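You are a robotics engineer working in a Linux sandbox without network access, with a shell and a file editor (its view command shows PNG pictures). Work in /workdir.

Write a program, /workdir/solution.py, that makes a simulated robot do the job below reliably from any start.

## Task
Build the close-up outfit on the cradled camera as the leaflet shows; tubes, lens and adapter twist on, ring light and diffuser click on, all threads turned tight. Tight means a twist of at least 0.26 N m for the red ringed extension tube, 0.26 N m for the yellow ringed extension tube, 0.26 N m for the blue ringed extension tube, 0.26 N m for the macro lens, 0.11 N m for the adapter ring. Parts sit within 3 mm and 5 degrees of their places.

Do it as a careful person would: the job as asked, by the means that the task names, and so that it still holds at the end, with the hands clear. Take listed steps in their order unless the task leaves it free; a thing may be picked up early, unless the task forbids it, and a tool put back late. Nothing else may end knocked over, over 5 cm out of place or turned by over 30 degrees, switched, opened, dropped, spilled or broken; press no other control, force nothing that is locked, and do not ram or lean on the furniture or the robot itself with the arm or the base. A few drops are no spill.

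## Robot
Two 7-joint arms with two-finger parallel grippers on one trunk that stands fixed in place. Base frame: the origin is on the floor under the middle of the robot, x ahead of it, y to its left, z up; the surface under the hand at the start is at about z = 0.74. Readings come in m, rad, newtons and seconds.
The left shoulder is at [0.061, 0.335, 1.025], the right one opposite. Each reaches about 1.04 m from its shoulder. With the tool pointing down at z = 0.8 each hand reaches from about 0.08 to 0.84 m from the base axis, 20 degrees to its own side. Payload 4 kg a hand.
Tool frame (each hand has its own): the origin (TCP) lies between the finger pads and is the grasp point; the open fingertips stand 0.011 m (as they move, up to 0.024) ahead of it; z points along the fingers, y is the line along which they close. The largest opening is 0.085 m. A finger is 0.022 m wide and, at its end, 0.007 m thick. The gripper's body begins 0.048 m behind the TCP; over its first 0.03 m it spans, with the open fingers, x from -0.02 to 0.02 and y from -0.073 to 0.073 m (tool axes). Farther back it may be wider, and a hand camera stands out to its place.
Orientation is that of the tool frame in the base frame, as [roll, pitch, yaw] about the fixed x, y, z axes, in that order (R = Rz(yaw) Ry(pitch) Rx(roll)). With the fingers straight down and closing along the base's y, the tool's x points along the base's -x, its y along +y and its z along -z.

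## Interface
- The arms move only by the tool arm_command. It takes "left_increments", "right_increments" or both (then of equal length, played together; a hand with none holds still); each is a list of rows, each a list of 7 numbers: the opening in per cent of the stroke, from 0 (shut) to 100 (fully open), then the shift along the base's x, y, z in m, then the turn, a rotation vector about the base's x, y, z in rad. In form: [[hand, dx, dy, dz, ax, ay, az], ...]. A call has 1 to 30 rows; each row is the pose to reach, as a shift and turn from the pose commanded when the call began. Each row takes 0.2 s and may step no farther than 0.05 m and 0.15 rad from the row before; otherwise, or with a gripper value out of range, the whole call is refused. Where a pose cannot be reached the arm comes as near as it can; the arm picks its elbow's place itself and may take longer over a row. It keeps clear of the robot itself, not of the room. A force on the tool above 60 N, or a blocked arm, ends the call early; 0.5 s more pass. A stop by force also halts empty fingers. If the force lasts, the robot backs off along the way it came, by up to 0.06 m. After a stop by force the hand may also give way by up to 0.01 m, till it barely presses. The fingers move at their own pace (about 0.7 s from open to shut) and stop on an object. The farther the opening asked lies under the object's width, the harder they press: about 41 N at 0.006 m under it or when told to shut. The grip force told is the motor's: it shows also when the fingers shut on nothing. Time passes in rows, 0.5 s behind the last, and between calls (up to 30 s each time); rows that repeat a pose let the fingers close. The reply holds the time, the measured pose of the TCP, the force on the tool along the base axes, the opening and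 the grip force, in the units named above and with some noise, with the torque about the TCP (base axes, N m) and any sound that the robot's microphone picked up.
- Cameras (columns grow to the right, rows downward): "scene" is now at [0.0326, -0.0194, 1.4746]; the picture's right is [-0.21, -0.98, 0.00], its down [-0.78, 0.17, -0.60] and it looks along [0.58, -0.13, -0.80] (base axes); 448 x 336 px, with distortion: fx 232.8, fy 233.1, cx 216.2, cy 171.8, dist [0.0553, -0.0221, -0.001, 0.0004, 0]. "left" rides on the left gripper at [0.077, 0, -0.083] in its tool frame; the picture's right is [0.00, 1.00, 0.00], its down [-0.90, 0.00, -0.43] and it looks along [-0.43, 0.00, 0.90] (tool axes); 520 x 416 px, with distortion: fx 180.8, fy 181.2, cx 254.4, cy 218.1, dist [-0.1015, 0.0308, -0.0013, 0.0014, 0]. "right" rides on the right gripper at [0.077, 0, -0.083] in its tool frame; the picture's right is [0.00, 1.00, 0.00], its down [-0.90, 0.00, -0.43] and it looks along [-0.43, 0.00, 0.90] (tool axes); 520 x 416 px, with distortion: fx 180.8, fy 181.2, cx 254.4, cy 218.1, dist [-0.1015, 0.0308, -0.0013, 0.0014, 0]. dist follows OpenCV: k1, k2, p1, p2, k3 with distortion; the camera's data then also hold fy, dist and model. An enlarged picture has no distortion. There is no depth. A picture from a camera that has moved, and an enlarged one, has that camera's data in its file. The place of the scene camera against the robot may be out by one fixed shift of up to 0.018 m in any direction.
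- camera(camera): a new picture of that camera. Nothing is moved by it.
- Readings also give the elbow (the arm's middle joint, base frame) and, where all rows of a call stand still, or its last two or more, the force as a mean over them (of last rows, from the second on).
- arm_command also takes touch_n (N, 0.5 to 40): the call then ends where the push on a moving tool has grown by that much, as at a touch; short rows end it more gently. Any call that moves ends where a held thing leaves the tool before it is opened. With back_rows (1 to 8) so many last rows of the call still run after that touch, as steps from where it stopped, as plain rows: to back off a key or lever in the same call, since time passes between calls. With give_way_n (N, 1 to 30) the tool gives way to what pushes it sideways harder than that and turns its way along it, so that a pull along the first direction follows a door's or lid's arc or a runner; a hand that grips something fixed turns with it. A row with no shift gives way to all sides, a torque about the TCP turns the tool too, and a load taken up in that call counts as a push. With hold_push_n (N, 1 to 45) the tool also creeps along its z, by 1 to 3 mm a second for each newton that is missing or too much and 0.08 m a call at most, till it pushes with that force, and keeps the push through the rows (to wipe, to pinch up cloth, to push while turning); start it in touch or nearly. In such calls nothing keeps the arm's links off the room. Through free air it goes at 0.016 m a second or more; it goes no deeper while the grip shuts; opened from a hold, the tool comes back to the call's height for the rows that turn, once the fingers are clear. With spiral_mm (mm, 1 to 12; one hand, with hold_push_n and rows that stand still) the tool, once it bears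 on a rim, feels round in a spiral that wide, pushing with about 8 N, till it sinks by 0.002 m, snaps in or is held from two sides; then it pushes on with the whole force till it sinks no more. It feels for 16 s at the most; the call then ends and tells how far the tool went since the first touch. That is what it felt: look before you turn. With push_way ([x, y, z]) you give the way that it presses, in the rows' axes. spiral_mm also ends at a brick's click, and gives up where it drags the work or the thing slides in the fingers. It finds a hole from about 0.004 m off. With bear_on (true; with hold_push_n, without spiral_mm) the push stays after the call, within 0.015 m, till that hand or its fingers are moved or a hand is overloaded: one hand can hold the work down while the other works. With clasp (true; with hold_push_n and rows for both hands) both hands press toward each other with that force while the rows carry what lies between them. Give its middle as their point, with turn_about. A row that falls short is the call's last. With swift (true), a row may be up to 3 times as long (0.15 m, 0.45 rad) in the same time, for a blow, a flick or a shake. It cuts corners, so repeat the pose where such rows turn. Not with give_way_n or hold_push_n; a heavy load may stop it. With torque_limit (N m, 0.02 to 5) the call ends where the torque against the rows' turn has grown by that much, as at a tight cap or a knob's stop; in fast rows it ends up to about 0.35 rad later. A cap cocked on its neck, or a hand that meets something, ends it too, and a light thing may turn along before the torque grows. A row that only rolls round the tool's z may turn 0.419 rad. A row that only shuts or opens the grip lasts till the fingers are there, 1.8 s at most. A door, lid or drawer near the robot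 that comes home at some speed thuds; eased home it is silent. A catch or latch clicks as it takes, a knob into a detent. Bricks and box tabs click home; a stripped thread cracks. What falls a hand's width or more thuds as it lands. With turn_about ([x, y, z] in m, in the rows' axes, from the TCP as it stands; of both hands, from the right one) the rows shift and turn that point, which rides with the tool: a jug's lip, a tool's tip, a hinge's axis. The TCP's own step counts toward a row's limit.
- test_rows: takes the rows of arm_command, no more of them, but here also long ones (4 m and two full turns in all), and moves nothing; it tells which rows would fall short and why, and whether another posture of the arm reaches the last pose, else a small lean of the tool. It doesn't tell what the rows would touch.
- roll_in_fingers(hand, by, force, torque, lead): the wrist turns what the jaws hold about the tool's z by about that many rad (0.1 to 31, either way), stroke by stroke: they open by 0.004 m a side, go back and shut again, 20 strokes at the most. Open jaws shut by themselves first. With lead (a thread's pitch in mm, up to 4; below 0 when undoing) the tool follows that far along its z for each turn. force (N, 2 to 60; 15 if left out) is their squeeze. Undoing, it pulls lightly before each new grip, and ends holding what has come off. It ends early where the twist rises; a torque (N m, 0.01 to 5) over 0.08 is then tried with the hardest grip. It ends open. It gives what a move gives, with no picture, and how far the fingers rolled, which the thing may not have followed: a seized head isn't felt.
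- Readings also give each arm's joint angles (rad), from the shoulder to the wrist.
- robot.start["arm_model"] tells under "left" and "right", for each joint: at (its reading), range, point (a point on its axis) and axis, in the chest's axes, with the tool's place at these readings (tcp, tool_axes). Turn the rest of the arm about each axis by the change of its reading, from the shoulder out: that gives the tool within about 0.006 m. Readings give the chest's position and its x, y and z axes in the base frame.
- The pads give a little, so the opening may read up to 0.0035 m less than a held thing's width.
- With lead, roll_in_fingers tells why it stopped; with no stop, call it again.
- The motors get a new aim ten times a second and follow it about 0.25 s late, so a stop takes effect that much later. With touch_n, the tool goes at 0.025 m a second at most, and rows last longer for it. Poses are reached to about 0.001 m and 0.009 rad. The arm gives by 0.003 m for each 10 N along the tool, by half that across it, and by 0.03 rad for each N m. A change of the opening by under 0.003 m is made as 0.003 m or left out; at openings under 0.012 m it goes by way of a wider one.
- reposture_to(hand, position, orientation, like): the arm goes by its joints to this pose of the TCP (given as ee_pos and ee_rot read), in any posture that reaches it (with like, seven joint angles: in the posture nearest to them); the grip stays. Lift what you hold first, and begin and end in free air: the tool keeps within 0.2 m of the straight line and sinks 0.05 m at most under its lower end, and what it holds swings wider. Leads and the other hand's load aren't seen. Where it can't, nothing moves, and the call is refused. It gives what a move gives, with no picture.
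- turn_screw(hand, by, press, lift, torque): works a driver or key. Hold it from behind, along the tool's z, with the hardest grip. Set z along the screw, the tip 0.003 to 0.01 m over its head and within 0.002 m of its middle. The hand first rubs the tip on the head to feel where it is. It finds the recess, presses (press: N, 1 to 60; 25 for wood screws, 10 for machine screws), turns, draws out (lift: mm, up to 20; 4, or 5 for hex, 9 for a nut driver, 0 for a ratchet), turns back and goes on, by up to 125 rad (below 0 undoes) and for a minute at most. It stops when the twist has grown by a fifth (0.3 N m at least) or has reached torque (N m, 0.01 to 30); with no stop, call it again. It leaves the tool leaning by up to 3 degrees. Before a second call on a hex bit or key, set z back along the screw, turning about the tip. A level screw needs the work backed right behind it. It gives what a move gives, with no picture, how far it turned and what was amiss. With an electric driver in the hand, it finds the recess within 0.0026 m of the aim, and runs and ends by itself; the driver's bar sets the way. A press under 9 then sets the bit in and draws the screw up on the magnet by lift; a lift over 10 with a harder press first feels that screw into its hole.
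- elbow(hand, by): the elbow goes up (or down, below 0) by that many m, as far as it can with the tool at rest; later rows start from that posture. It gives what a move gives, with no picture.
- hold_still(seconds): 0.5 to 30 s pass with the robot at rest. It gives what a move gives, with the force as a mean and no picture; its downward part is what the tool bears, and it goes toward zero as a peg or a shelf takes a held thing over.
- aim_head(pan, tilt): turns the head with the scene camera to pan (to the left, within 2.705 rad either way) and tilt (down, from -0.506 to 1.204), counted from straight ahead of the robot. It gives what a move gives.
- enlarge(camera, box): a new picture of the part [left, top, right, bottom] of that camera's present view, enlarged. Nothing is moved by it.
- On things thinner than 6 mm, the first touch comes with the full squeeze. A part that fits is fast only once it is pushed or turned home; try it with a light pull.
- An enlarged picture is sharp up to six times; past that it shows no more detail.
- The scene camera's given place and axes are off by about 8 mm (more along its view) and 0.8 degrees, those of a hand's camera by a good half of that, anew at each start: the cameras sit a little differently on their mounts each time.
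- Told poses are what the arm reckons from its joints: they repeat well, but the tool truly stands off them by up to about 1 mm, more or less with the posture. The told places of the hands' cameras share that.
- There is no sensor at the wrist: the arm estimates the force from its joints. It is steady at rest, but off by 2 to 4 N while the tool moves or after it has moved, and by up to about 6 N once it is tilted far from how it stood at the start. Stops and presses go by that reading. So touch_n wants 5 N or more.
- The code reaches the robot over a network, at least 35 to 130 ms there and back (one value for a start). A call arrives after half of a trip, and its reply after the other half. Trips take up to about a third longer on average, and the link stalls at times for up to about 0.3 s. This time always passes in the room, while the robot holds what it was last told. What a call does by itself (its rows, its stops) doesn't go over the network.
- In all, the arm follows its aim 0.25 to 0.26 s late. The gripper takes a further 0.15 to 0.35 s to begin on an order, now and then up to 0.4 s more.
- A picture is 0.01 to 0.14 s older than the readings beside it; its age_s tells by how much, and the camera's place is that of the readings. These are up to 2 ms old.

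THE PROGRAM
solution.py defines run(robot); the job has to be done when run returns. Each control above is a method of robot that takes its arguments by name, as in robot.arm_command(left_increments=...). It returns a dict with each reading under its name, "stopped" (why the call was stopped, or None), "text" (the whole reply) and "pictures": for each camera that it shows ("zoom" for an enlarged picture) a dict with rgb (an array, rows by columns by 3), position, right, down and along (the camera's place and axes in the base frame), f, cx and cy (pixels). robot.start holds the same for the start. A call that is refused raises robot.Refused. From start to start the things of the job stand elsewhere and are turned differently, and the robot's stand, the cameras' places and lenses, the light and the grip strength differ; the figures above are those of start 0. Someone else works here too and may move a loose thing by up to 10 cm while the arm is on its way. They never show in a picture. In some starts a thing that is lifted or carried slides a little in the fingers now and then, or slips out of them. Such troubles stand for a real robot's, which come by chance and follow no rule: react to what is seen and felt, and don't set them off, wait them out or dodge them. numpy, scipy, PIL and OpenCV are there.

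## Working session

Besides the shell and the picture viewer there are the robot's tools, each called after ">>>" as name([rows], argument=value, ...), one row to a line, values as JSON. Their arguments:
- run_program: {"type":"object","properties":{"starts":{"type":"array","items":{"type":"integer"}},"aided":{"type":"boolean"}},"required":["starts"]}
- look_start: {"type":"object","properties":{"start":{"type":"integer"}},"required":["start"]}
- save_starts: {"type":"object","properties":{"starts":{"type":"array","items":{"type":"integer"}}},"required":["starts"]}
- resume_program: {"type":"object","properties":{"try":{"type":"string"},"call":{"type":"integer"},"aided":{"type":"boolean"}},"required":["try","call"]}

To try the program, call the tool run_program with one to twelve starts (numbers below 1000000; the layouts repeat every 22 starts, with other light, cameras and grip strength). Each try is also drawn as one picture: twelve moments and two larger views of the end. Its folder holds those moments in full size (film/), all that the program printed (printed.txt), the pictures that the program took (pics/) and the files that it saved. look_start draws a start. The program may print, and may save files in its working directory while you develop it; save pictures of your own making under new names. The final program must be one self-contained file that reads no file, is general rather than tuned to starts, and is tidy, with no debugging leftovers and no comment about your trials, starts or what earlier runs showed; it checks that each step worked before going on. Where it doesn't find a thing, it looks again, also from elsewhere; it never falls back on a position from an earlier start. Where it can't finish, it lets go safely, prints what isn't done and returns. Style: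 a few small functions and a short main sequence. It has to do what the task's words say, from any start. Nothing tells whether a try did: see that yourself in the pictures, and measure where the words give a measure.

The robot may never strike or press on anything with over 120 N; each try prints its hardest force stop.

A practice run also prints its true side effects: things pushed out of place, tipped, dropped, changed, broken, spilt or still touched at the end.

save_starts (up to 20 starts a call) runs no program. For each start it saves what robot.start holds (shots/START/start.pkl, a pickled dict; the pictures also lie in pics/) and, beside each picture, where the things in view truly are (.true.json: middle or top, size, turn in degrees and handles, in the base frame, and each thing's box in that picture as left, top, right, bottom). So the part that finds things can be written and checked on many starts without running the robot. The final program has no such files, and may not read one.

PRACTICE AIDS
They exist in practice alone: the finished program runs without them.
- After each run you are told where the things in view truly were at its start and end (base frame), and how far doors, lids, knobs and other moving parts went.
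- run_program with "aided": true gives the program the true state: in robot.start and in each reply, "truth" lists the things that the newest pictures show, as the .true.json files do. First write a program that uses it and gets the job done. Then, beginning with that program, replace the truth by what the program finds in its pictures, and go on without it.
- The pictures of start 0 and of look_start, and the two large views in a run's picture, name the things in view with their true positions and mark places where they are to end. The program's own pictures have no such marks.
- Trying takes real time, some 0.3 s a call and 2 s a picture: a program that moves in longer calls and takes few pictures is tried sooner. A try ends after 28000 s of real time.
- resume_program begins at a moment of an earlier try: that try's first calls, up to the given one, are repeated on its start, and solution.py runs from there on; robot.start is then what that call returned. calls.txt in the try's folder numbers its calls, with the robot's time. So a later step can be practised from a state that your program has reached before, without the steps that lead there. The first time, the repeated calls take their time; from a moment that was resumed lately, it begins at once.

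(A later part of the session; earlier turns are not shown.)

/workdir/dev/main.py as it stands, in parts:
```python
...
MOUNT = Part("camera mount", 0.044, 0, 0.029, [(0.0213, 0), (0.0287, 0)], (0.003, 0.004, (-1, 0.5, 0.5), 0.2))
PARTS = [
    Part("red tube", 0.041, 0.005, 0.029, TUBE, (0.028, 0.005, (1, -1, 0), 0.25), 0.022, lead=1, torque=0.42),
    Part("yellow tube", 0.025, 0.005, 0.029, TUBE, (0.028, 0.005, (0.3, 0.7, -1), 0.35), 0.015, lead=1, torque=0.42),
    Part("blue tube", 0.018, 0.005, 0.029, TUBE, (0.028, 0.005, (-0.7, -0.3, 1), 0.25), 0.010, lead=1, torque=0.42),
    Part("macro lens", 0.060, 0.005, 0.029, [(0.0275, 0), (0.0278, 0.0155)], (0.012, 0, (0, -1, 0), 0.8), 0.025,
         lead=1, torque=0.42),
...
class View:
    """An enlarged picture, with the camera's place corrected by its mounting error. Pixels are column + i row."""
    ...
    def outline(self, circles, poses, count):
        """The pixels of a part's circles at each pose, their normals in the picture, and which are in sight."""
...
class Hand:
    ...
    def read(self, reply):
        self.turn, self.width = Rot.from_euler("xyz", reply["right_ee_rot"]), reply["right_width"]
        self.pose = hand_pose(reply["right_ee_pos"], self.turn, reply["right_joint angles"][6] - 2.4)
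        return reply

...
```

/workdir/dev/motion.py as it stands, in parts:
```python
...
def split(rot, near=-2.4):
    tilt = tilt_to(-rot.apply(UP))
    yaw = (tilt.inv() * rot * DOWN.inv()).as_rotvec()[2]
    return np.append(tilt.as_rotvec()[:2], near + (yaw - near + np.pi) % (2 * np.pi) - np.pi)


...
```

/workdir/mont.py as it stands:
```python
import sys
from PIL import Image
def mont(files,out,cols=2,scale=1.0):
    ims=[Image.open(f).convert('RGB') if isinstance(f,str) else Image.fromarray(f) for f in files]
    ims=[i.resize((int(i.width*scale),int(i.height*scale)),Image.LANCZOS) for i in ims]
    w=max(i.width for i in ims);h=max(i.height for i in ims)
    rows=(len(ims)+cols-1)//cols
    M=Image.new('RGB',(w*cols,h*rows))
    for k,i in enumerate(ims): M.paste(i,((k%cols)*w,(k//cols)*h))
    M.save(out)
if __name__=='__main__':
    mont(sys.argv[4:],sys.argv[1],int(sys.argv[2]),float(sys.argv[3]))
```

```bash
cd /workdir && cut -c1-250 runs/015_start0/log.txt | sed -n 1,125p
```

```text
  #1 4.7 repo0 {'position': [0.25, 0.58, 1.05], 'orientation': [3.141592653589793, 0, -2.5]} [ 0.4926 -0.23    1.0363  0.0006 -0.002  -0.0006] F=[0.4, 0.0, -0.6] w=0.0852 q=[0.5 1.4 2.4] 
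  #2 13.6 repo0 {'position': [0.45, -0.1, 1.05], 'orientation': [3.141592653589793, 0, 0.3], 'like': [0.2, 0.35, -0.3, 1.5, 0.1, 1.3, -0.3]} [ 0.4501 -0.1002  1.0496 -0.0027  0.0033 -2.8366] F=[0.2, -0.1, -2.2] w=0.0852 q=[ 0.2  1.4 -0.4] 
> find_mount t=13.6
  #3 15.3 arm_6  [ 0.4693  0.0705  1.0407  0.0007 -0.253  -2.906 ] F=[-0.3, 0.1, -0.5] w=0.0852 q=[ 0.4  1.3 -0.8] 
   fit[0] camera mount [ 0.5388 -0.1148  0.7842] tilt=[-1.1  0.3] d=[-56.2  75.2  -3.8] q=0.67 m=1.00 err=[-1.2  4.2 -7.3] tilt=0
   fit[1] camera mount [0.4767 0.1208 0.7705] tilt=[-2.9 -0.7] d=[-118.3   30.8  -17.5] q=0.55 m=0.00 err=[-63.3 239.8 -21. ] tilt=0
> calibrate t=15.3
  #6 17.8 arm_5  [ 0.4593 -0.0157  1.0042  0.0056 -0.0003 -3.2016] F=[0.2, 0.6, -1.9] w=0.0852 q=[ 0.2  1.3 -0.9] 
   fit[2] camera mount [ 0.5376 -0.1135  0.7859] tilt=[-0.7  0.2] d=[-1.2  1.3  1.7] q=0.77 m=1.00 err=[-2.4  5.5 -5.6] tilt=0
  #8 20.0 arm_7  [ 0.519  -0.1149  0.8435 -0.0032  0.005  -3.8016] F=[0.9, 1.1, -1.4] w=0.0852 q=[ 0.1  0.9 -1.2] 
   fit[3] camera mount [ 0.5401 -0.1136  0.7867] tilt=[ 0.2 -0.6] d=[1.3 1.3 2.5] q=0.70 m=1.00 err=[ 0.1  5.4 -4.8] tilt=0
  #10 22.8 arm_10  [ 0.5489 -0.1496  0.8602  0.4255 -0.0026 -2.896 ] F=[0.5, 0.3, -0.2] w=0.0852 q=[ 0.1  0.8 -0. ] 
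   fit[4] camera mount [ 0.5364 -0.1135  0.7886] tilt=[-0.2 -0.5] d=[-2.5  1.4  4.4] q=0.72 m=1.00 err=[-3.6  5.5 -2.9] tilt=0
  #12 25.8 arm_10  [ 0.4886 -0.1297  0.8942  0.1495 -0.4027 -2.0997] F=[0.1, 0.7, 0.1] w=0.0852 q=[ 0.7  0.3 -0.1] 
   fit[5] camera mount [ 0.5364 -0.1174  0.7851] tilt=[ 0.5 -0. ] d=[-2.4 -2.5  0.9] q=0.77 m=1.00 err=[-3.6  1.6 -6.4] tilt=0
  #14 28.8 arm_11  [ 0.5189 -0.0894  0.8585 -0.3835 -0.201  -1.2021] F=[-0.8, -0.4, 0.0] w=0.0852 q=[0.8 1.2 0.7] 
   fit[6] camera mount [ 0.5371 -0.1235  0.7876] tilt=[-0.1  0.4] d=[-1.7 -8.7  3.4] q=0.63 m=1.00 err=[-2.9 -4.5 -3.9] tilt=0
  #16 31.3 arm_8  [ 0.5389 -0.1149  0.8448  0.0024  0.0007 -0.6026] F=[0.3, -0.2, -0.5] w=0.0852 q=[0.7 1.1 1.6] 
   fit[7] camera mount [ 0.539  -0.123   0.7864] tilt=[0.3 0.1] d=[ 0.2 -8.2  2.2] q=0.65 m=1.00 err=[-1.  -4.  -5.1] tilt=0
  #18 33.5 arm_7  [ 0.5085 -0.2353  1.0042  0.0026  0.     -0.8966] F=[0.1, -0.2, -2.3] w=0.0852 q=[0.4 1.3 1.7] 
   fit[8] camera mount [ 0.5368 -0.1229  0.7863] tilt=[ 0.1 -0.5] d=[-2.  -8.1  2.1] q=0.81 m=1.00 err=[-3.2 -3.9 -5.2] tilt=0
cal [ 3.8366 -0.3866 -4.7268 -0.4849  2.1021  3.196 ] [ 0.5394 -0.1183  0.7907]
> survey t=33.5
  #20 37.9 arm_18  [ 0.4395  0.0022  1.0399  0.0008 -0.2452 -2.8977] F=[0.7, -0.4, -0.8] w=0.0852 q=[ 0.4  1.2 -0.8] 
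   fit[9] red tube [ 0.6346 -0.1278  0.7881] tilt=[ 5.  -1.5] d=[ 90.2 180.5   2.4] q=0.45 m=0.00 err=[ 155.1 -239.     2.7] tilt=14
   fit[9] yellow tube [ 0.6396 -0.134   0.7732] tilt=[-1.2 -1.2] d=[ 95.2 174.3   3.5] q=0.50 m=0.00 err=[  21.9 -168.3    0.7] tilt=0
   fit[9] blue tube [ 0.6402 -0.1346  0.7707] tilt=[-2.2 -2.3] d=[ 95.8 173.7   8. ] q=0.48 m=0.00 err=[  6.6 -81.    4.7] tilt=0
   fit[9] macro lens [ 0.54   -0.1191  0.8015] tilt=[14.1  5.5] d=[ -4.4 189.2  -3.2] q=0.52 m=0.81 err=[  85.2 -130.8   -5.5] tilt=0
   fit[9] adapter ring [ 0.6433 -0.1378  0.7706] tilt=[ 0.  -0.3] d=[ 98.9 170.6   6. ] q=0.73 m=1.00 err=[-1.7  2.3  2.6] tilt=0
   fit[9] ring light [ 0.6636 -0.3319  0.7654] tilt=[ 8.8 -0.2] d=[119.3 -23.6   3.7] q=0.75 m=1.00 err=[-0.3  3.4  2. ] tilt=9
   fit[9] diffuser [ 0.6629 -0.3302  0.7673] tilt=[ 9.6 -0.3] d=[118.5 -21.9   5.6] q=0.43 m=1.00 err=[ -64.1 -148.7    2.9] tilt=0
   fit[10] red tube [0.479  0.1166 0.7835] tilt=[-15.   -0.2] d=[-65.4  44.9  -2.2] q=0.66 m=1.00 err=[-1.  -1.7 -1.3] tilt=14
   fit[10] yellow tube [0.6185 0.0346 0.7656] tilt=[ 0.8 -6.7] d=[ 74.1 -37.1  -4.1] q=0.65 m=0.45 err=[ 1.9  0.8 -6.8] tilt=0
   fit[10] blue tube [ 0.6352 -0.0544  0.7582] tilt=[-3.5 -5. ] d=[  90.9 -126.1   -4.5] q=0.64 m=1.00 err=[ 2.  -1.  -7.8] tilt=0
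   fit[10] macro lens [0.4532 0.0191 0.8098] tilt=[-4.7  6.8] d=[-91.2 -52.6   5.1] q=0.74 m=0.98 err=[-2.3 -2.4  2.1] tilt=0
   fit[10] adapter ring [0.6196 0.0353 0.7697] tilt=[-4.3  3.8] d=[ 75.2 -36.4   5. ] q=0.41 m=0.98 err=[-26.1 174.6   1.7] tilt=0
   fit[10] ring light [0.6175 0.0306 0.7553] tilt=[24.4  5.9] d=[ 73.1 -41.1  -6.4] q=0.32 m=0.89 err=[-47.4 368.1  -7.4] tilt=9
   fit[10] diffuser [ 0.6323 -0.0533  0.7576] tilt=[2.3 9.3] d=[  88.  -125.    -4.1] q=0.29 m=0.91 err=[-96.  127.1  -6.8] tilt=0
  #23 46.0 arm_8  [ 0.4395 -0.2382  1.0409  0.0012 -0.2501 -2.9009] F=[0.8, 2.3, 0.6] w=0.0852 q=[ 0.1  1.  -0.1] 
   fit[11] red tube [ 0.6372 -0.1433  0.7777] tilt=[-0.5 -1.2] d=[ 92.8 165.   -8. ] q=0.48 m=0.00 err=[ 157.7 -256.5   -7.8] tilt=14
   fit[11] yellow tube [ 0.6376 -0.1431  0.7745] tilt=[-0.5 -0.9] d=[ 93.2 165.2   4.8] q=0.59 m=0.00 err=[  19.8 -177.3    2. ] tilt=0
   fit[11] blue tube [ 0.642  -0.1427  0.7691] tilt=[7.9 9.5] d=[ 97.6 165.6   6.4] q=0.52 m=0.00 err=[  6.5 -87.5   3.3] tilt=0
   fit[11] macro lens [ 0.5367 -0.1227  0.7997] tilt=[19.5 -8.9] d=[ -7.7 185.6  -4.9] q=0.61 m=0.81 err=[  89.2 -131.7   -6.2] tilt=0
   fit[11] adapter ring [ 0.642  -0.1406  0.7707] tilt=[-1.  0.] d=[ 97.6 167.7   6. ] q=0.69 m=1.00 err=[-3.  -0.8  2.7] tilt=0
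   fit[11] ring light [ 0.6619 -0.3332  0.7658] tilt=[ 8.9 -0.3] d=[117.6 -24.9   4.1] q=0.76 m=1.00 err=[-2.   2.1  2.4] tilt=9
   fit[11] diffuser [ 0.6616 -0.3331  0.7665] tilt=[ 9.7 -0.8] d=[117.2 -24.8   4.8] q=0.55 m=1.00 err=[ -65.3 -151.7    2.1] tilt=0
   fit[12] red tube [0.4781 0.1174 0.7806] tilt=[-15.    0.3] d=[-66.3  45.7  -5.1] q=0.67 m=1.00 err=[-2.  -0.9 -4.2] tilt=14
   fit[12] yellow tube [0.6152 0.0324 0.7714] tilt=[-0.2 -1. ] d=[ 70.9 -39.3   1.7] q=0.64 m=1.00 err=[-2.5 -1.6 -1.1] tilt=0
   fit[12] blue tube [ 0.6293 -0.0572  0.7707] tilt=[-2.3 -0.7] d=[  85.  -128.9    8. ] q=0.56 m=1.00 err=[-4.5 -3.6  4.7] tilt=0
   fit[12] macro lens [0.4501 0.0212 0.8006] tilt=[ 0.5 -1.5] d=[-94.3 -50.5  -4.1] q=0.59 m=1.00 err=[-1.1  2.4 -7.4] tilt=0
   fit[12] adapter ring [ 0.5412 -0.1145  0.7675] tilt=[ 1.4 -0.4] d=[  -3.2 -186.2    2.8] q=0.39 m=0.79 err=[-103.8   25.8   -0.5] tilt=0
   fit[12] ring light [0.6203 0.0398 0.765 ] tilt=[-4.   6.4] d=[ 75.9 -31.9   3.3] q=0.37 m=0.86 err=[-44.7 373.2   1.6] tilt=9
   fit[12] diffuser [0.6109 0.0232 0.7687] tilt=[ 19.8 -10.1] d=[ 66.5 -48.5   7. ] q=0.29 m=1.00 err=[-114.7  206.1    4.8] tilt=0
  #26 53.4 arm_6  [ 0.3388 -0.1182  1.0408 -0.0007 -0.2496 -2.9001] F=[0.6, 0.2, -1.1] w=0.0852 q=[ 0.2  1.1 -0.6] 
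   fit[13] red tube [ 0.6372 -0.309   0.7893] tilt=[ -5.5 -18.2] d=[92.8 -0.7  3.6] q=0.26 m=0.48 err=[ 163.6 -424.     4.9] tilt=14
   fit[13] yellow tube [ 0.6459 -0.3172  0.7692] tilt=[-1.  -3.9] d=[101.6  -8.9  -0.5] q=0.23 m=0.85 err=[  28.8 -351.5   -3.2] tilt=0
   fit[13] blue tube [ 0.6461 -0.1411  0.7609] tilt=[12.9 -0.5] d=[101.7 167.2  -1.8] q=0.44 m=0.00 err=[ 12.2 -85.1  -4.9] tilt=0
   fit[13] macro lens [ 0.5348 -0.1183  0.8005] tilt=[  3.  -22.1] d=[ -9.6 190.   -4.1] q=0.55 m=1.00 err=[  94.1 -135.8   -5.2] tilt=0
   fit[13] adapter ring [ 0.6433 -0.1387  0.7681] tilt=[-0.7 -0.6] d=[ 98.9 169.6   3.4] q=0.73 m=1.00 err=[-1.6  1.1  0.1] tilt=0
   fit[13] ring light [ 0.6622 -0.3317  0.7654] tilt=[ 8.9 -0.3] d=[117.8 -23.4   3.7] q=0.73 m=1.00 err=[-1.7  3.6  2. ] tilt=9
   fit[13] diffuser [ 0.6619 -0.3314  0.7659] tilt=[ 9.8 -0.5] d=[117.5 -23.1   4.2] q=0.44 m=1.00 err=[ -65.  -150.     1.5] tilt=0
   fit[14] red tube [0.4788 0.1179 0.7813] tilt=[-16.1   0.5] d=[-65.6  46.2  -4.4] q=0.68 m=1.00 err=[-1.4 -0.8 -3.4] tilt=14
   fit[14] yellow tube [0.615  0.0337 0.7729] tilt=[-1.1 -0.4] d=[ 70.6 -38.    3.2] q=0.61 m=1.00 err=[-3.  -0.6  0.4] tilt=0
   fit[14] blue tube [ 0.6336 -0.053   0.7626] tilt=[-0.5 -1.6] d=[  89.2 -124.7   -0.1] q=0.60 m=1.00 err=[-0.1  1.  -3.4] tilt=0
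   fit[14] macro lens [0.4512 0.0186 0.8036] tilt=[ 4.2 -2. ] d=[-93.2 -53.1  -1.1] q=0.76 m=1.00 err=[ 0.3  1.8 -4.3] tilt=0
   fit[14] adapter ring [0.6259 0.0378 0.7567] tilt=[  7.5 -18.1] d=[ 81.6 -33.9  -8. ] q=0.37 m=0.87 err=[-16.  179.1 -10.7] tilt=0
   fit[14] ring light [ 0.549  -0.1148  0.7687] tilt=[ 0.4 22.1] d=[   4.6 -186.5    7. ] q=0.34 m=0.75 err=[-118.2  219.2    5.8] tilt=9
   fit[14] diffuser [0.4806 0.1301 0.754 ] tilt=[ 4.6 -1.1] d=[-63.8  58.4  -7.7] q=0.33 m=0.67 err=[-246.3  310.8  -10.5] tilt=0
  #29 60.7 arm_6  [ 0.5004 -0.1385  1.0405  0.0008 -0.2481 -2.9008] F=[-0.3, -0.3, 0.2] w=0.0852 q=[ 0.3  1.1 -0.4] 
   fit[15] red tube [ 0.6395 -0.1391  0.7777] tilt=[ -2.8 -24.7] d=[ 95.1 169.2  -8. ] q=0.56 m=0.00 err=[ 168.  -253.1   -5.9] tilt=14
   fit[15] yellow tube [ 0.64   -0.1392  0.7739] tilt=[ -2.4 -22.6] d=[ 95.6 169.1   4.2] q=0.57 m=0.00 err=[  26.8 -173.7    2.4] tilt=0
   fit[15] blue tube [ 0.6405 -0.1393  0.7707] tilt=[ -3.4 -20.1] d=[ 96.1 169.    8. ] q=0.52 m=0.00 err=[  9.6 -85.8   5.2] tilt=0
   fit[15] macro lens [ 0.5412 -0.1194  0.8127] tilt=[-5.   2.5] d=[ -3.2 188.9   8. ] q=0.64 m=0.83 err=[  87.9 -141.     4.8] tilt=0
   fit[15] adapter ring [ 0.6435 -0.1397  0.7706] tilt=[-1.8  5.2] d=[ 99.1 168.6   5.9] q=0.52 m=1.00 err=[-2.4  0.   2.7] tilt=0
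   fit[15] ring light [ 0.6635 -0.3328  0.7658] tilt=[ 8.8 -0.2] d=[119.1 -24.5   4.1] q=0.78 m=1.00 err=[-0.5  2.5  2.4] tilt=9
   fit[15] diffuser [ 0.6627 -0.3314  0.7681] tilt=[ 8.2 -0.8] d=[118.4 -23.1   6.5] q=0.50 m=1.00 err=[ -64.1 -150.2    3.7] tilt=0
   fit[16] red tube [0.4785 0.1171 0.7809] tilt=[-14.7   0.2] d=[-65.9  45.4  -4.8] q=0.67 m=1.00 err=[-1.5 -1.1 -4. ] tilt=14
   fit[16] yellow tube [0.616  0.032  0.7746] tilt=[-1.7  0.8] d=[ 71.7 -39.7   4.9] q=0.65 m=1.00 err=[-2.1 -2.4  2.1] tilt=0
   fit[16] blue tube [ 0.634  -0.0532  0.7586] tilt=[ 3.9 -7.9] d=[  89.6 -124.9   -4.1] q=0.67 m=0.37 err=[ 1.2  1.4 -7.3] tilt=0
   fit[16] macro lens [0.4505 0.0193 0.7997] tilt=[5.7 3.3] d=[-93.9 -52.4  -5. ] q=0.76 m=1.00 err=[-3.2  3.3 -8.1] tilt=0
   fit[16] adapter ring [ 0.6344 -0.0532  0.7673] tilt=[-3.1  7.7] d=[  90.  -124.9    2.6] q=0.44 m=1.00 err=[-11.9  86.3  -0.6] tilt=0
   fit[16] ring light [ 0.6317 -0.0551  0.7697] tilt=[  1.8 -11. ] d=[  87.3 -126.7    8. ] q=0.31 m=0.94 err=[-30.7 279.2   6.3] tilt=9
   fit[16] diffuser [0.6161 0.0287 0.7629] tilt=[25.8 19.5] d=[ 71.8 -43.    1.2] q=0.28 m=0.98 err=[-113.6  212.3   -0.3] tilt=0
  #32 68.7 arm_9  [ 0.3788  0.1327  1.0408 -0.0025 -0.2561 -2.9016] F=[-1.1, -1.1, 0.7] w=0.0852 q=[ 0.5  1.4 -1.1] 
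   fit[17] red tube [ 0.637  -0.2666  0.7885] tilt=[24.7  5. ] d=[92.6 41.7  2.8] q=0.39 m=0.33 err=[ 155.3 -371.     5. ] tilt=14
   fit[17] yellow tube [ 0.6435 -0.2827  0.7748] tilt=[24.1  5.9] d=[99.2 25.6  5.1] q=0.39 m=0.57 err=[  24.3 -311.6    3.4] tilt=0
   fit[17] blue tube [ 0.6477 -0.1446  0.7582] tilt=[-0.3 -7.5] d=[103.3 163.7  -4.5] q=0.39 m=0.00 err=[ 14.8 -90.6  -7.8] tilt=0
   fit[17] macro lens [ 0.5407 -0.1183  0.7967] tilt=[7.3 3.9] d=[ -3.7 190.   -8. ] q=0.45 m=1.00 err=[  86.6 -133.5  -11. ] tilt=0
   fit[17] adapter ring [ 0.6437 -0.1363  0.7706] tilt=[-0.6 -1.1] d=[ 99.3 172.    5.9] q=0.58 m=1.00 err=[-1.2  3.6  2.6] tilt=0
   fit[17] ring light [ 0.6644 -0.3316  0.7653] tilt=[ 8.9 -0.2] d=[120.  -23.3   3.6] q=0.72 m=1.00 err=[0.4 3.7 1.9] tilt=9
   fit[17] diffuser [ 0.6675 -0.3383  0.7604] tilt=[10.4 -1. ] d=[123.1 -29.9  -1.3] q=0.38 m=1.00 err=[ -59.4 -156.7   -4. ] tilt=0
   fit[18] red tube [0.4777 0.1187 0.7916] tilt=[-20.3  -1.9] d=[-66.7  47.    6. ] q=0.58 m=0.28 err=[-1.7 -1.4  7.4] tilt=14
   fit[18] yellow tube [0.6192 0.0338 0.7678] tilt=[-0.3 -2. ] d=[ 74.9 -37.8  -1.9] q=0.60 m=1.00 err=[ 1.7 -0.2 -4.7] tilt=0
   fit[18] blue tube [ 0.6334 -0.0526  0.7652] tilt=[-0.2 -1.5] d=[  89.  -124.3    2.5] q=0.55 m=1.00 err=[-0.3  1.4 -0.8] tilt=0
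   fit[18] macro lens [0.4514 0.0253 0.8126] tilt=[-22.4   0.2] d=[-93.  -46.4   7.9] q=0.71 m=0.83 err=[-0.7 -5.1  6.9] tilt=0
   fit[18] adapter ring [0.6157 0.0363 0.7727] tilt=[-11.5 -19.9] d=[ 71.3 -35.4   8. ] q=0.35 m=1.00 err=[-25.9 174.3   5.5] tilt=0
   fit[18] ring light [0.6186 0.0369 0.7554] tilt=[-25.8  -2.5] d=[ 74.2 -34.8  -6.3] q=0.29 m=1.00 err=[-45.1 367.2  -7.3] tilt=9
   fit[18] diffuser [ 0.633  -0.0484  0.7566] tilt=[-20.    1.2] d=[  88.6 -120.1   -5.1] q=0.28 m=0.94 err=[-94.2 128.7  -7.4] tilt=0
  #35 77.6 arm_14  [ 0.4195 -0.3695  1.0412  0.0037 -0.2515 -2.9007] F=[-1.2, 0.9, -0.5] w=0.0852 q=[-0.   1.   0.4] 
   fit[19] red tube [ 0.628  -0.1583  0.7888] tilt=[  4.3 -25.8] d=[ 83.6 150.    3.1] q=0.39 m=0.00 err=[ 156.9 -269.8    5.4] tilt=14
   fit[19] yellow tube [ 0.6597 -0.3337  0.7617] tilt=[ -7.3 -25.8] d=[115.3 -25.4  -8. ] q=0.32 m=0.53 err=[  47.1 -369.2   -9.5] tilt=0
   fit[19] blue tube [ 0.6671 -0.3345  0.7547] tilt=[10.2 -0.3] d=[122.7 -26.2  -8. ] q=0.49 m=0.00 err=[  33.1 -278.9  -11.2] tilt=0
   fit[19] macro lens [ 0.5351 -0.1313  0.8067] tilt=[0.6 0.5] d=[ -9.3 177.    2. ] q=0.51 m=1.00 err=[  82.8 -150.    -1.3] tilt=0
   fit[19] adapter ring [ 0.6421 -0.142   0.7689] tilt=[-0.7 -0.1] d=[ 97.7 166.3   4.2] q=0.66 m=1.00 err=[-2.9 -2.1  0.9] tilt=0
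   fit[19] ring light [ 0.6616 -0.3349  0.7651] tilt=[ 9.4 -0.4] d=[117.2 -26.6   3.5] q=0.78 m=1.00 err=[-2.4  0.5  1.7] tilt=9
   fit[19] diffuser [ 0.6606 -0.3352  0.7675] tilt=[9.4 0.5] d=[116.2 -26.9   5.8] q=0.55 m=1.00 err=[ -66.5 -153.8    3.1] tilt=0
   fit[20] red tube [0.4779 0.091  0.7838] tilt=[-25.8  -0.4] d=[-66.4  19.3  -1.9] q=0.29 m=1.00 err=[ -1.9 -31.    0.4] tilt=14
   fit[20] yellow tube [0.6162 0.0342 0.768 ] tilt=[ 0.2 -1. ] d=[ 71.8 -37.5  -1.7] q=0.61 m=1.00 err=[-1.6  0.2 -4.5] tilt=0
   fit[20] blue tube [ 0.63   -0.0588  0.7677] tilt=[-1.  -0.3] d=[  85.6 -130.5    5. ] q=0.62 m=1.00 err=[-3.9 -4.9  1.7] tilt=0
   fit[20] macro lens [0.4507 0.0192 0.8032] tilt=[-6.3  3.1] d=[-93.7 -52.5  -1.5] q=0.52 m=1.00 err=[-2.9 -3.1 -4.5] tilt=0
   fit[20] adapter ring [0.6133 0.0259 0.7688] tilt=[ 9.7 -4.3] d=[ 68.9 -45.8   4.1] q=0.43 m=0.44 err=[-31.  167.6   0.9] tilt=0
   fit[20] ring light [ 0.624  -0.0664  0.769 ] tilt=[24.3  7.1] d=[  79.6 -138.1    7.3] q=0.29 m=1.00 err=[-41.1 271.1   6.3] tilt=9
   fit[20] diffuser [ 0.6253 -0.0688  0.7679] tilt=[ 9.7 -4.7] d=[  80.9 -140.5    6.2] q=0.30 m=0.96 err=[-101.   112.7    3.5] tilt=0
> take t=77.6 red tube
   test ['every row is in reach']
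  #39 86.7 arm_15  [ 0.4786  0.1368  0.8459 -0.2865  0.0159 -2.7989] F=[0.4, -0.9, -1.3] w=0.0852 q=[ 0.4  1.7 -0.7] 
   fit[21] red tube [0.4801 0.119  0.7846] tilt=[-14.4  -0. ] d=[1.4 1.1 3.3] q=0.66 m=1.00 err=[ 0.1  0.9 -0.3] tilt=14
   test ['every row is in reach']
  #42 88.3 arm_1  [ 0.4811  0.1366  0.8505 -0.2467 -0.0017 -2.8012] F=[1.0, 1.5, -0.6] w=0.0764 q=[ 0.4  1.6 -0.7] 
  #43 89.3 arm_1  [ 0.4799  0.1253  0.8128 -0.2568 -0.0001 -2.8002] F=[1.0, -0.7, -0.4] w=0.0764 q=[ 0.4  1.5 -0.7] 
  #44 90.0 arm_1  [ 0.4801  0.1265  0.8114 -0.2549  0.0005 -2.8003] F=[0.5, -0.4, -0.6] w=0.0764 q=[ 0.4  1.5 -0.7] 
  #45 90.8 arm_1  [ 0.4802  0.1265  0.8116 -0.2546 -0.0006 -2.7994] F=[0.5, -0.5, -0.6] w=0.0764 q=[ 0.4  1.5 -0.7] 
  #46 91.6 arm_1  [ 0.4796  0.1253  0.8128 -0.2546 -0.0006 -2.7994] F=[0.6, 0.3, -1.5] w=0.0764 q=[ 0.4  1.5 -0.7] 
  #47 93.7 arm_7 {'touch_n': 10} [ 0.48    0.1179  0.7822 -0.2571  0.0008 -2.8001] F=[0.2, 1.1, -0.2] w=0.0764 q=[ 0.4  1.4 -0.7] 
  #48 95.5 arm_1  [ 0.4805  0.1188  0.7826 -0.2501 -0.0011 -2.7998] F=[0.5, -0.1, -1.0] w=0.0568 q=[ 0.4  1.4 -0.7] 
```

```bash
cd /workdir && cat > lg.py <<'E'
import sys,re
# usage: lg.py run from_t to_t [fits|all]
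f=open(f'runs/{sys.argv[1]}/log.txt').read().split('\n'); a,b=float(sys.argv[2]),float(sys.argv[3]); mode=sys.argv[4] if len(sys.argv)>4 else 'all'
t=0; sec=''
for l in f:
    m=re.match(r'  #\d+ ([\d.]+)',l)
    if m: t=float(m[1])
    if l.startswith('>'): sec=l.split()[1]
    if not a<=t<=b or 'every row is in reach' in l: continue
    if sec in('survey','find_mount','calibrate') and 'fit[' in l and mode!='survey': continue
    if mode=='fits' and m and not ('[\'' in l or '["' in l): continue
    l=re.sub(r' +',' ',l).replace('[ ','[').replace("the twist at the wrist rose to the torque asked for","TORQUE")
    print(l[:260])
E
python3 lg.py 015_start0 95 150; python3 lg.py 015_start0 150 470 fits
```

```text
 #48 95.5 arm_1 [0.4805 0.1188 0.7826 -0.2501 -0.0011 -2.7998] F=[0.5, -0.1, -1.0] w=0.0568 q=[0.4 1.4 -0.7] 
 #49 96.5 arm_2 [0.4793 0.1353 0.85 -0.2501 -0.0011 -2.7998] F=[0.6, 0.2, -1.7] w=0.0568 q=[0.4 1.6 -0.7] 
> put_on t=96.5 red tube
 #50 101.1 arm_20 [0.5927 -0.1398 0.8698 0.0015 -0.0006 -0.3996] F=[-0.1, 1.2, -2.1] w=0.0568 q=[0.7 1.2 1.9] 
 #51 101.9 arm_1 [0.5929 -0.1402 0.8701 -0.0004 -0.002 -0.4036] F=[-0.3, 1.2, -1.8] w=0.0568 q=[0.7 1.2 1.9] 
 fit[22] camera mount [0.5399 -0.1188 0.7902] tilt=[0.3 1.1] d=[0.5 -0.5 -0.5] q=0.83 m=1.00 err=[-0.1 0.2 -1.3] tilt=0
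 fit[23] red tube [0.593 -0.1406 0.8698] tilt=[-0.4 -0.5] d=[-0.4 -0.4 -2.3] q=0.62 m=1.00 err=[-0.9 0.3 -1.7] tilt=0
 #54 103.3 arm_2 [0.5402 -0.1188 0.8565 0.0086 0.0061 -0.3956] F=[0.1, -0.5, -0.7] w=0.0568 q=[0.7 1.1 1.8] 
 #55 104.0 arm_1 [0.5393 -0.1182 0.8351 0.0089 0.0092 -0.4036] F=[-0.9, 0.4, -1.1] w=0.0568 q=[0.7 1.1 1.8] 
 #56 104.8 arm_1 [0.5406 -0.1188 0.8367 0.0108 0.0085 -0.4026] F=[-1.0, -0.5, -1.2] w=0.0568 q=[0.7 1.1 1.8] 
 #57 105.6 arm_1 [0.5394 -0.1187 0.8351 0.0108 0.0085 -0.4026] F=[0.9, -0.8, -1.5] w=0.0568 q=[0.7 1.1 1.8] 
 #58 106.3 arm_1 [0.5395 -0.1188 0.8351 0.0108 0.0085 -0.4026] F=[0.8, -0.9, -1.5] w=0.0568 q=[0.7 1.1 1.8] 
 #59 108.3 arm_9 {'touch_n': 6} [0.539 -0.1183 0.8266 0.0099 0.0088 -0.4036] F=[1.6, 0.0, 1.9] w=0.0568 q=[0.8 1.1 1.8] ["stopped in row 7 (right hand): the force on the tool changed by as much as was asked; the commanded pose now lies on the row's line, as fa
 #60 109.5 arm_1 [0.54 -0.1182 0.8264 0.0099 0.0088 -0.4036] F=[0.5, -0.1, 1.2] w=0.0708 q=[0.8 1.1 1.8] 
 #61 110.5 arm_2 [0.5397 -0.1188 0.8784 0.0104 0.0075 -0.4046] F=[0.2, 0.9, -2.3] w=0.0708 q=[0.7 1.2 1.8] 
> inspect t=110.5 red tube
 #62 115.2 arm_19 [0.5401 -0.1178 0.8815 0.0065 0.0039 -2.6006] F=[1.0, -0.7, -1.6] w=0.0848 q=[0.3 1. -0.1] 
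 fit[24] red tube [0.5403 -0.118 0.8284] tilt=[0.4 -0.2] d=[0.5 0.8 2.1] q=0.67 m=1.00 err=[0.4 1.1 -0.1] tilt=0
> twist t=115.2 red tube
 #64 116.7 arm_1 [0.5403 -0.1183 0.8515 -0.001 0.0029 -2.5986] F=[-0.3, 0.6, 0.0] w=0.07 q=[0.3 1. -0.1] 
 #65 118.3 arm_5 {'touch_n': 10} [0.5406 -0.1183 0.8264 -0.0047 -0.0051 -2.6076] F=[0.3, 0.2, 0.9] w=0.07 q=[0.3 0.9 -0.1] 
 #66 132.3 roll0 {'by': 3, 'force': 20, 'torque': 0.42, 'lead': 1} [0.5397 -0.118 0.8267 -0.0029 -0.0064 -3.6566] F=[1.1, -0.2, -0.4] w=0.0684 q=[0. 0.9 -1. ] ['fingers rolled: 1.047', 'strokes: 3', 'stopped: TORQUE']
 #67 144.3 roll0 {'by': 3, 'force': 20, 'torque': 0.42, 'lead': 1} [0.5393 -0.1182 0.827 -0.0065 -0.0044 -3.6406] F=[0.1, 1.1, -0.5] w=0.0684 q=[0. 0.9 -0.9] ['fingers rolled: 0.017', 'strokes: 2', 'stopped: TORQUE']
 #68 145.6 arm_1 [0.5393 -0.1182 0.827 -0.0065 -0.0044 -3.6406] F=[0.1, 1.1, -0.4] w=0.0716 q=[0. 0.9 -0.9] 
 #69 146.5 arm_2 [0.5387 -0.1185 0.8794 -0.0047 -0.0054 -3.6406] F=[1.0, -0.6, -2.2] w=0.0716 q=[0. 1. -0.9] 
> inspect t=146.5 red tube
 #70 149.7 arm_11 [0.5404 -0.1184 0.8803 -0.0051 0.0016 -2.5976] F=[-0.2, 0.2, -1.8] w=0.0852 q=[0.2 1. -0. ] 
 fit[25] red tube [0.5405 -0.1183 0.8281] tilt=[0.3 -0.5] d=[0.7 0.5 1.9] q=0.67 m=1.00 err=[0.7 0.8 0.6] tilt=0
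> take t=149.7 yellow tube
 fit[26] yellow tube [0.6181 0.0351 0.7728] tilt=[0.1 0. ] d=[2. 3.2 -1.8] q=0.66 m=1.00 err=[0.1 1.1 0.3] tilt=0
> put_on t=158.8 yellow tube
 fit[27] red tube [0.5399 -0.1187 0.8279] tilt=[-0.5 1.3] d=[-0.6 -0.4 -0.3] q=0.78 m=1.00 err=[-0.6 0.2 0.4] tilt=0
 fit[28] yellow tube [0.5942 -0.1414 0.8915] tilt=[0.1 0.1] d=[-0.8 -0.3 -1.6] q=0.57 m=1.00 err=[-0.9 0.6 -2. ] tilt=0
 #89 169.6 arm_9 {'touch_n': 6} [0.5391 -0.1187 0.8547 -0.0025 0.0032 -0.4016] F=[0.5, 0.2, 1.3] w=0.0568 q=[0.6 1.1 1.8] ["stopped in row 7 (right hand): the force on the tool changed by as much as was asked; the commanded pose now lies on the row's line, as 
> inspect t=171.8 yellow tube
 fit[29] yellow tube [0.5403 -0.1187 0.8482] tilt=[0.8 -0.8] d=[0.4 -0.1 0.3] q=0.64 m=1.00 err=[0.5 0.5 -0.3] tilt=0
> twist t=176.7 yellow tube
 #96 194.0 roll0 {'by': 3, 'force': 20, 'torque': 0.42, 'lead': 1} [0.5402 -0.1191 0.8534 0.0015 0.0014 -3.7436] F=[0.0, -0.5, -1.0] w=0.0676 q=[-0.1 0.9 -1. ] ['fingers rolled: 1.047', 'strokes: 3', 'stopped: TORQUE']
 #97 205.8 roll0 {'by': 3, 'force': 20, 'torque': 0.42, 'lead': 1} [0.5397 -0.1187 0.8539 -0.0016 -0.0013 -3.7436] F=[0.2, -0.4, 0.4] w=0.0684 q=[-0.1 0.9 -1. ] ['fingers rolled: 0.035', 'strokes: 2', 'stopped: TORQUE']
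> inspect t=208.0 yellow tube
 fit[30] yellow tube [0.5405 -0.1186 0.8483] tilt=[0.9 -0.8] d=[0.6 0.1 0.4] q=0.64 m=1.00 err=[0.7 0.6 0.8] tilt=0
> take t=211.2 blue tube
 fit[31] blue tube [0.6343 -0.0539 0.7663] tilt=[-0.7 -1. ] d=[-1. 0.5 8.1] q=0.64 m=1.00 err=[0.4 -0. 0.3] tilt=0
 fit[32] blue tube [0.6343 -0.0539 0.7664] tilt=[-0.6 -0.1] d=[0. -0. 0.2] q=0.67 m=1.00 err=[0.3 -0. 0.4] tilt=0
> put_on t=222.8 blue tube
 fit[33] yellow tube [0.5399 -0.1185 0.8477] tilt=[1.5 1. ] d=[-0.6 0.1 -0.5] q=0.75 m=0.11 err=[-0.3 0.8 0.2] tilt=0
 fit[34] blue tube [0.5221 -0.0628 0.9043] tilt=[0. 0.7] d=[-0.2 0.5 -2. ] q=0.47 m=1.00 err=[-0. 0.2 -1.7] tilt=0
 #122 232.0 arm_9 {'touch_n': 6} [0.5403 -0.119 0.8713 -0.0026 -0.0151 -4.4055] F=[1.8, -0.1, 1.1] w=0.0568 q=[-0.2 1. -1.5] ["stopped in row 9 (right hand): the force on the tool changed by as much as was asked; the commanded pose now lies on the row's line, 
> inspect t=234.0 blue tube
 fit[35] blue tube [0.5408 -0.1184 0.8614] tilt=[0.9 -0.9] d=[0.9 0.1 0.7] q=0.62 m=1.00 err=[-0. 0.7 0.4] tilt=0
> twist t=238.1 blue tube
 #132 257.8 roll0 {'by': 3, 'force': 20, 'torque': 0.42, 'lead': 1} [0.5406 -0.1187 0.872 -0.0011 0.0011 -3.9146] F=[0.9, 0.6, -0.8] w=0.0704 q=[-0.1 1. -1.1] ['fingers rolled: 1.204', 'strokes: 3', 'stopped: TORQUE']
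 #133 270.7 roll0 {'by': 3, 'force': 20, 'torque': 0.42, 'lead': 1} [0.5403 -0.1184 0.8724 -0.0019 0.0018 -3.8956] F=[0.9, 0.3, -1.3] w=0.0684 q=[-0.1 1. -1.1] ['fingers rolled: 0.0', 'strokes: 2', 'stopped: TORQUE']
> inspect t=272.7 blue tube
 fit[36] blue tube [0.5403 -0.1182 0.8614] tilt=[0.9 -1.1] d=[0.4 0.3 0.6] q=0.63 m=1.00 err=[0.5 0.9 0.4] tilt=0
> take t=276.1 macro lens
 fit[37] macro lens [0.4518 0.0197 0.807 ] tilt=[-0. 0.1] d=[0.5 1. 3.4] q=0.84 m=1.00 err=[-0.3 0.6 -1. ] tilt=0
 fit[38] macro lens [0.4519 0.0199 0.8071] tilt=[-0.2 -0.2] d=[0.2 0.3 0.1] q=0.83 m=1.00 err=[0. 0.9 -0.9] tilt=0
> put_on t=288.4 macro lens
 fit[39] blue tube [0.5398 -0.1186 0.8615] tilt=[0.8 1.6] d=[-0.6 -0.4 0.1] q=0.75 m=0.82 err=[-0.5 0.5 0.5] tilt=0
 fit[40] macro lens [0.582 -0.1596 0.961 ] tilt=[0.7 1. ] d=[-0.1 0.1 -1.1] q=0.60 m=1.00 err=[-1.6 0.7 -1.9] tilt=0
 #158 297.3 arm_9 {'touch_n': 6} [0.5404 -0.1186 0.914 -0.0061 -0.0138 -0.7936] F=[0.5, -0.6, -3.0] w=0.056 q=[0.4 1.1 1.6] ["stopped in row 7 (right hand): the force on the tool changed by as much as was asked; the commanded pose now lies on the row's line, a
> inspect t=299.6 macro lens
 fit[41] macro lens [0.5404 -0.1187 0.9153] tilt=[-0.1 -0.1] d=[0.6 -0.1 -1.2] q=0.81 m=0.94 err=[-0.5 0.2 -0.7] tilt=0
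> twist t=303.8 macro lens
 #168 324.0 roll0 {'by': 3, 'force': 20, 'torque': 0.42, 'lead': 1} [0.5393 -0.1179 0.9109 0.0025 -0.0002 -4.1196] F=[0.2, -0.2, -0.5] w=0.0708 q=[-0.1 1.1 -1.3] ['fingers rolled: 1.326', 'strokes: 3', 'stopped: TORQUE']
 #169 336.2 roll0 {'by': 3, 'force': 20, 'torque': 0.42, 'lead': 1} [0.5393 -0.1182 0.9111 0.002 0.0005 -4.2056] F=[0.6, -0.5, -0.9] w=0.0696 q=[-0.2 1.1 -1.3] ['fingers rolled: 0.035', 'strokes: 2', 'stopped: TORQUE']
> inspect t=338.0 macro lens
 fit[42] macro lens [0.5398 -0.1187 0.9151] tilt=[-0.1 -0.3] d=[0.1 -0.1 -1.4] q=0.82 m=0.94 err=[-0.1 0.2 -0.9] tilt=0
> take t=341.9 adapter ring
 fit[43] adapter ring [0.6454 -0.1391 0.7686] tilt=[0.3 -0.1] d=[2.1 -0.4 0.6] q=0.61 m=1.00 err=[0.4 0.9 0.6] tilt=0
> put_on t=352.6 adapter ring
 fit[44] macro lens [0.5393 -0.1192 0.9156] tilt=[1.5 1.1] d=[-0.5 -0.5 0.5] q=0.71 m=0.80 err=[-1.3 0.6 -0.4] tilt=0
 fit[45] adapter ring [0.5702 -0.1669 0.9747] tilt=[0.2 0.3] d=[-0.8 0.6 -1.8] q=0.52 m=0.92 err=[-0.8 1.1 -1.3] tilt=0
 #191 362.7 arm_8 {'touch_n': 6} [0.5399 -0.1191 0.9411 0.0019 -0.003 -1.0006] F=[-0.2, 0.9, 1.4] w=0.0576 q=[0.3 1.2 1.5] ["stopped in row 7 (right hand): the force on the tool changed by as much as was asked; the commanded pose now lies on the row's line, as
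> inspect t=364.6 adapter ring
 fit[46] adapter ring [0.5397 -0.1188 0.9329] tilt=[-0.3 -0.6] d=[0.4 0.4 0.4] q=0.57 m=0.99 err=[-0.2 0.1 -0.1] tilt=0
> twist t=368.6 adapter ring
 #201 433.2 roll0 {'by': 15, 'force': 20, 'torque': 0.25, 'lead': 0.75} [0.5397 -0.1195 0.9396 0.0097 -0.009 -5.0206] F=[1.5, 0.7, -0.1] w=0.0712 q=[-0.3 1.2 -2.1] ['fingers rolled: 12.497', 'strokes: 6', 'stopped: TORQUE']
 #202 445.3 roll0 {'by': 15, 'force': 20, 'torque': 0.25, 'lead': 0.75} [0.5397 -0.119 0.94 0.0095 -0.0092 -5.0476] F=[1.0, 1.9, -0.4] w=0.0692 q=[-0.3 1.2 -2.1] ['fingers rolled: 0.035', 'strokes: 2', 'stopped: TORQUE']
> inspect t=447.3 adapter ring
 fit[47] adapter ring [0.5398 -0.1186 0.9315] tilt=[-0.4 -0.5] d=[0.5 0.6 -1.1] q=0.57 m=1.00 err=[-0.1 0.3 -0.5] tilt=0
> take t=453.0 ring light
 fit[48] ring light [0.6643 -0.3347 0.7643] tilt=[9.3 -0.3] d=[2.7 0.2 -0.8] q=0.74 m=1.00 err=[0.3 0.6 0.9] tilt=9
TROUBLE take the ring light is not in the fingers
Traceback (most recent call last):
 File "solution.py", line 573, in run
 try: _run(_Proxy(robot))
 ~~~~^^^^^^^^^^^^^^^
 File "solution.py", line 511, in run
 add(hand, bench, part)
 ~~~^^^^^^^^^^^^^^^^^^^
 File "solution.py", line 500, in add
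 take(hand, bench, part)
 ~~~~^^^^^^^^^^^^^^^^^^^
 File "solution.py", line 561, in g
 try: out = f(*a, **k)
 ~^^^^^^^^^
 File "solution.py", line 427, in take
 require(abs(hand.width - width) < 0.006, f"the {part.name} is not in the fingers")
 ~~~~~~~^^^^^^^^^^^^^^^^^^^^^^^^^^^^^^^^^^^^^^^^^^^^^^^^^^^^^^^^^^^^^^^^^^^^^^^^^^^
 File "solution.py", line 50, in require
 raise Trouble(complaint)
<run_path>.Trouble: the ring light is not in the fingers
```

```bash
cd /workdir && cat > dev/show.py <<'E'
import sys,pickle,numpy as np,cv2
sys.path.insert(0,'/workdir'); sys.path.insert(0,'/workdir/dev')
from mont import mont
from main import *
np.set_printoptions(precision=2,suppress=True,linewidth=200)
PN={p.name:p for p in PARTS+[MOUNT]}
def load(run):
    L=pickle.load(open(f'/workdir/runs/{run}/log.pkl','rb'))
    for l in L: l['pic']['rgb']=cv2.imdecode(l['pic']['rgb'],1)
    return L
def draw(l,fits=None,txt=''):
    im=l['pic']['rgb'].copy(); v=View(l['pic'],l.get('error',np.zeros(6)))
    for name,guess,spread,draws,out in (l['fits'] if fits is None else fits):
        for r,d in PN[name].rims:
            px,_,seen=v.outline([(r,d)],out[0][None],40)
            for p in px[0][seen[0]]: cv2.circle(im,(int(round(p.real)),int(round(p.imag))),1 if len(l['fits'])==1 else 0,(255,0,255),-1)
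        if len(l['fits'])==1: txt+=f' {name} {out[1]:.2f} {out[2]:.2f}'
    cv2.putText(im,txt,(5,20),0,.6,(255,0,0),2); return im
if __name__=='__main__':
    ims=[]
    for a in sys.argv[3:]:
        run,idx=a.split(':'); L=load(run)
        ims+=[draw(L[int(i)],txt=i) for i in idx.split(',')]
    mont(ims,'/workdir/pics/a.png',int(sys.argv[1]),float(sys.argv[2]))
E
python3 dev/show.py 4 0.9 015_start0:9,10,15,16,23,28,40,45; python3 lg.py 015_start5 30 260 fits | grep -v roll0 | cut -c1-150;  python3 lg.py 015_start13 30 260 fits | grep -v roll0| cut -c1-200 | head -30
```

```text
cal [-1.4163 2.9039 8.4122 6.9763 6.2911 2.711 ] [0.5899 -0.1692 0.7915]
> survey t=34.0
> take t=78.1 red tube
 fit[21] red tube [0.5516 -0.0031 0.7895] tilt=[0.3 -0.1] d=[0.3 2.9 -0.6] q=0.67 m=0.95 err=[0.7 0. 1. ] tilt=0
> put_on t=96.5 red tube
 fit[22] camera mount [0.5904 -0.1699 0.7912] tilt=[0.3 0.9] d=[0.5 -0.6 -0.3] q=0.73 m=0.59 err=[0.4 -0.9 -0.3] tilt=0
 fit[23] red tube [0.6304 -0.2108 0.8709] tilt=[0. -0.2] d=[-0.2 -0.7 -1.2] q=0.59 m=1.00 err=[-0.5 -0.8 -0.6] tilt=0
 #57 106.8 arm_9 {'touch_n': 6} [0.5904 -0.1694 0.8268 0.0053 0.0075 -0.7886] F=[0.0, -0.8, 0.8] w=0.0568 q=[0.6 1.1 1.6] ["stopped in row 8 (right ha
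> inspect t=108.9 red tube
 fit[24] red tube [0.5912 -0.169 0.8293] tilt=[0.4 -0.5] d=[0.8 0.9 2.1] q=0.64 m=1.00 err=[1.4 0.2 0.8] tilt=0
> twist t=113.1 red tube
> inspect t=147.8 red tube
 fit[25] red tube [0.5909 -0.1689 0.829 ] tilt=[0.1 -0.3] d=[0.5 1. 1.8] q=0.65 m=1.00 err=[1. 0.2 1.5] tilt=0
> take t=151.6 yellow tube
 fit[26] yellow tube [0.8065 -0.1103 0.7742] tilt=[0.5 -0.8] d=[-4. 3. 6.3] q=0.75 m=0.51 err=[0.7 -0.2 1.7] tilt=0
 fit[27] yellow tube [0.8062 -0.1102 0.7741] tilt=[0.4 -0.9] d=[-0.3 0.1 -0.1] q=0.78 m=0.57 err=[0.3 -0.1 1.6] tilt=0
> put_on t=162.7 yellow tube
 fit[28] red tube [0.59 -0.169 0.8289] tilt=[-0.1 0.5] d=[-0.8 -0.1 -0.1] q=0.87 m=0.78 err=[-0.2 -0. 1.4] tilt=0
 fit[29] yellow tube [0.5739 -0.1135 0.8929] tilt=[-1.1 0.2] d=[-0.1 -0.1 -1.5] q=0.61 m=0.32 err=[-0.1 -0.8 0.4] tilt=0
 #92 173.3 arm_9 {'touch_n': 6} [0.589 -0.1633 0.8553 -0.2648 -0.0879 -4.4079] F=[0.4, 0.5, 2.4] w=0.0568 q=[0. 1. -1.7] ["stopped in row 9 (right han
> inspect t=175.6 yellow tube
 fit[30] yellow tube [0.5912 -0.1686 0.8491] tilt=[0.8 -0.8] d=[1.1 0.4 0.2] q=0.60 m=1.00 err=[1.3 0.6 0.6] tilt=0
> twist t=180.0 yellow tube
> inspect t=213.8 yellow tube
 fit[31] yellow tube [0.5909 -0.1687 0.849 ] tilt=[0.7 -0.9] d=[0.9 0.3 0. ] q=0.59 m=1.00 err=[1.1 0.4 1.5] tilt=0
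> survey t=217.2
TROUBLE survey the blue tube was not found
Traceback (most recent call last):
 File "solution.py", line 573, in run
 try: _run(_Proxy(robot))
 ~~~~^^^^^^^^^^^^^^^
 File "solution.py", line 511, in run
 add(hand, bench, part)
 ~~~^^^^^^^^^^^^^^^^^^^
 File "solution.py", line 499, in add
 survey(hand, bench, PARTS[PARTS.index(part):])
 ~~~~~~^^^^^^^^^^^^^^^^^^^^^^^^^^^^^^^^^^^^^^^^
 File "solution.py", line 561, in g
 try: out = f(*a, **k)
 ~^^^^^^^^^
 File "solution.py", line 352, in survey
 require(parts[0].name in bench.loose, f"the {parts[0].name} was not found")
 ~~~~~~~^^^^^^^^^^^^^^^^^^^^^^^^^^^^^^^^^^^^^^^^^^^^^^^^^^^^^^^^^^^^^^^^^^^^
 File "solution.py", line 50, in require
 raise Trouble(complaint)
<run_path>.Trouble: the blue tube was not found


cal [1.4953 2.3979 3.1055 11.1385 1.0523 9.5582] [0.5897 -0.0191 0.7912]
> survey t=34.7
> take t=79.3 red tube
 fit[21] red tube [0.6299 0.1274 0.7904] tilt=[0.1 -0.7] d=[0.6 3.8 -1.9] q=0.70 m=1.00 err=[1.1 0.4 1.9] tilt=0
> put_on t=98.1 red tube
 fit[22] camera mount [0.59 -0.0188 0.7915] tilt=[-0. 1.7] d=[0.3 0.3 0.3] q=0.74 m=1.00 err=[0. 0.2 0. ] tilt=0
 fit[23] red tube [0.5381 0.0068 0.8718] tilt=[-0.5 -0.4] d=[0.3 0.5 -1.4] q=0.60 m=1.00 err=[1.2 -0.4 0.3] tilt=0
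 #55 105.3 arm_9 {'touch_n': 6} [0.5884 -0.0188 0.8281 -0.0419 -0.0808 -3.6027] F=[3.7, 2.2, -1.8] w=0.0568 q=[0.1 1. -1.1] ["stopped in row 9 (right hand): the force on the tool changed by as much as
> inspect t=107.5 red tube
 fit[24] red tube [0.5904 -0.019 0.8288] tilt=[0.8 -0.5] d=[0.3 -0.2 1.3] q=0.69 m=1.00 err=[0.5 1.3 0.3] tilt=0
> twist t=110.5 red tube
> inspect t=144.9 red tube
 fit[25] red tube [0.5903 -0.0186 0.8289] tilt=[0.7 -0.4] d=[0.3 0.2 1.4] q=0.67 m=1.00 err=[0.4 0.6 1.4] tilt=0
> take t=148.3 yellow tube
 fit[26] yellow tube [0.7206 0.2111 0.7704] tilt=[-18.4 -1.9] d=[-0.2 2.2 -0.6] q=0.63 m=0.28 err=[0. 0.1 0.5] tilt=16
 fit[27] yellow tube [0.7205 0.2116 0.7714] tilt=[-17.3 1.8] d=[-0.1 0.5 1. ] q=0.59 m=0.11 err=[-0.9 0.9 1.4] tilt=16
TROUBLE take no grip reaches the yellow tube
Traceback (most recent call last):
 File "solution.py", line 573, in run
 try: _run(_Proxy(robot))
 ~~~~^^^^^^^^^^^^^^^
 File "solution.py", line 511, in run
 add(hand, bench, part)
 ~~~^^^^^^^^^^^^^^^^^^^
 File "solution.py", line 500, in add
 take(hand, bench, part)
 ~~~~^^^^^^^^^^^^^^^^^^^
 File "solution.py", line 561, in g
 try: out = f(*a, **k)
 ~^^^^^^^^^
```

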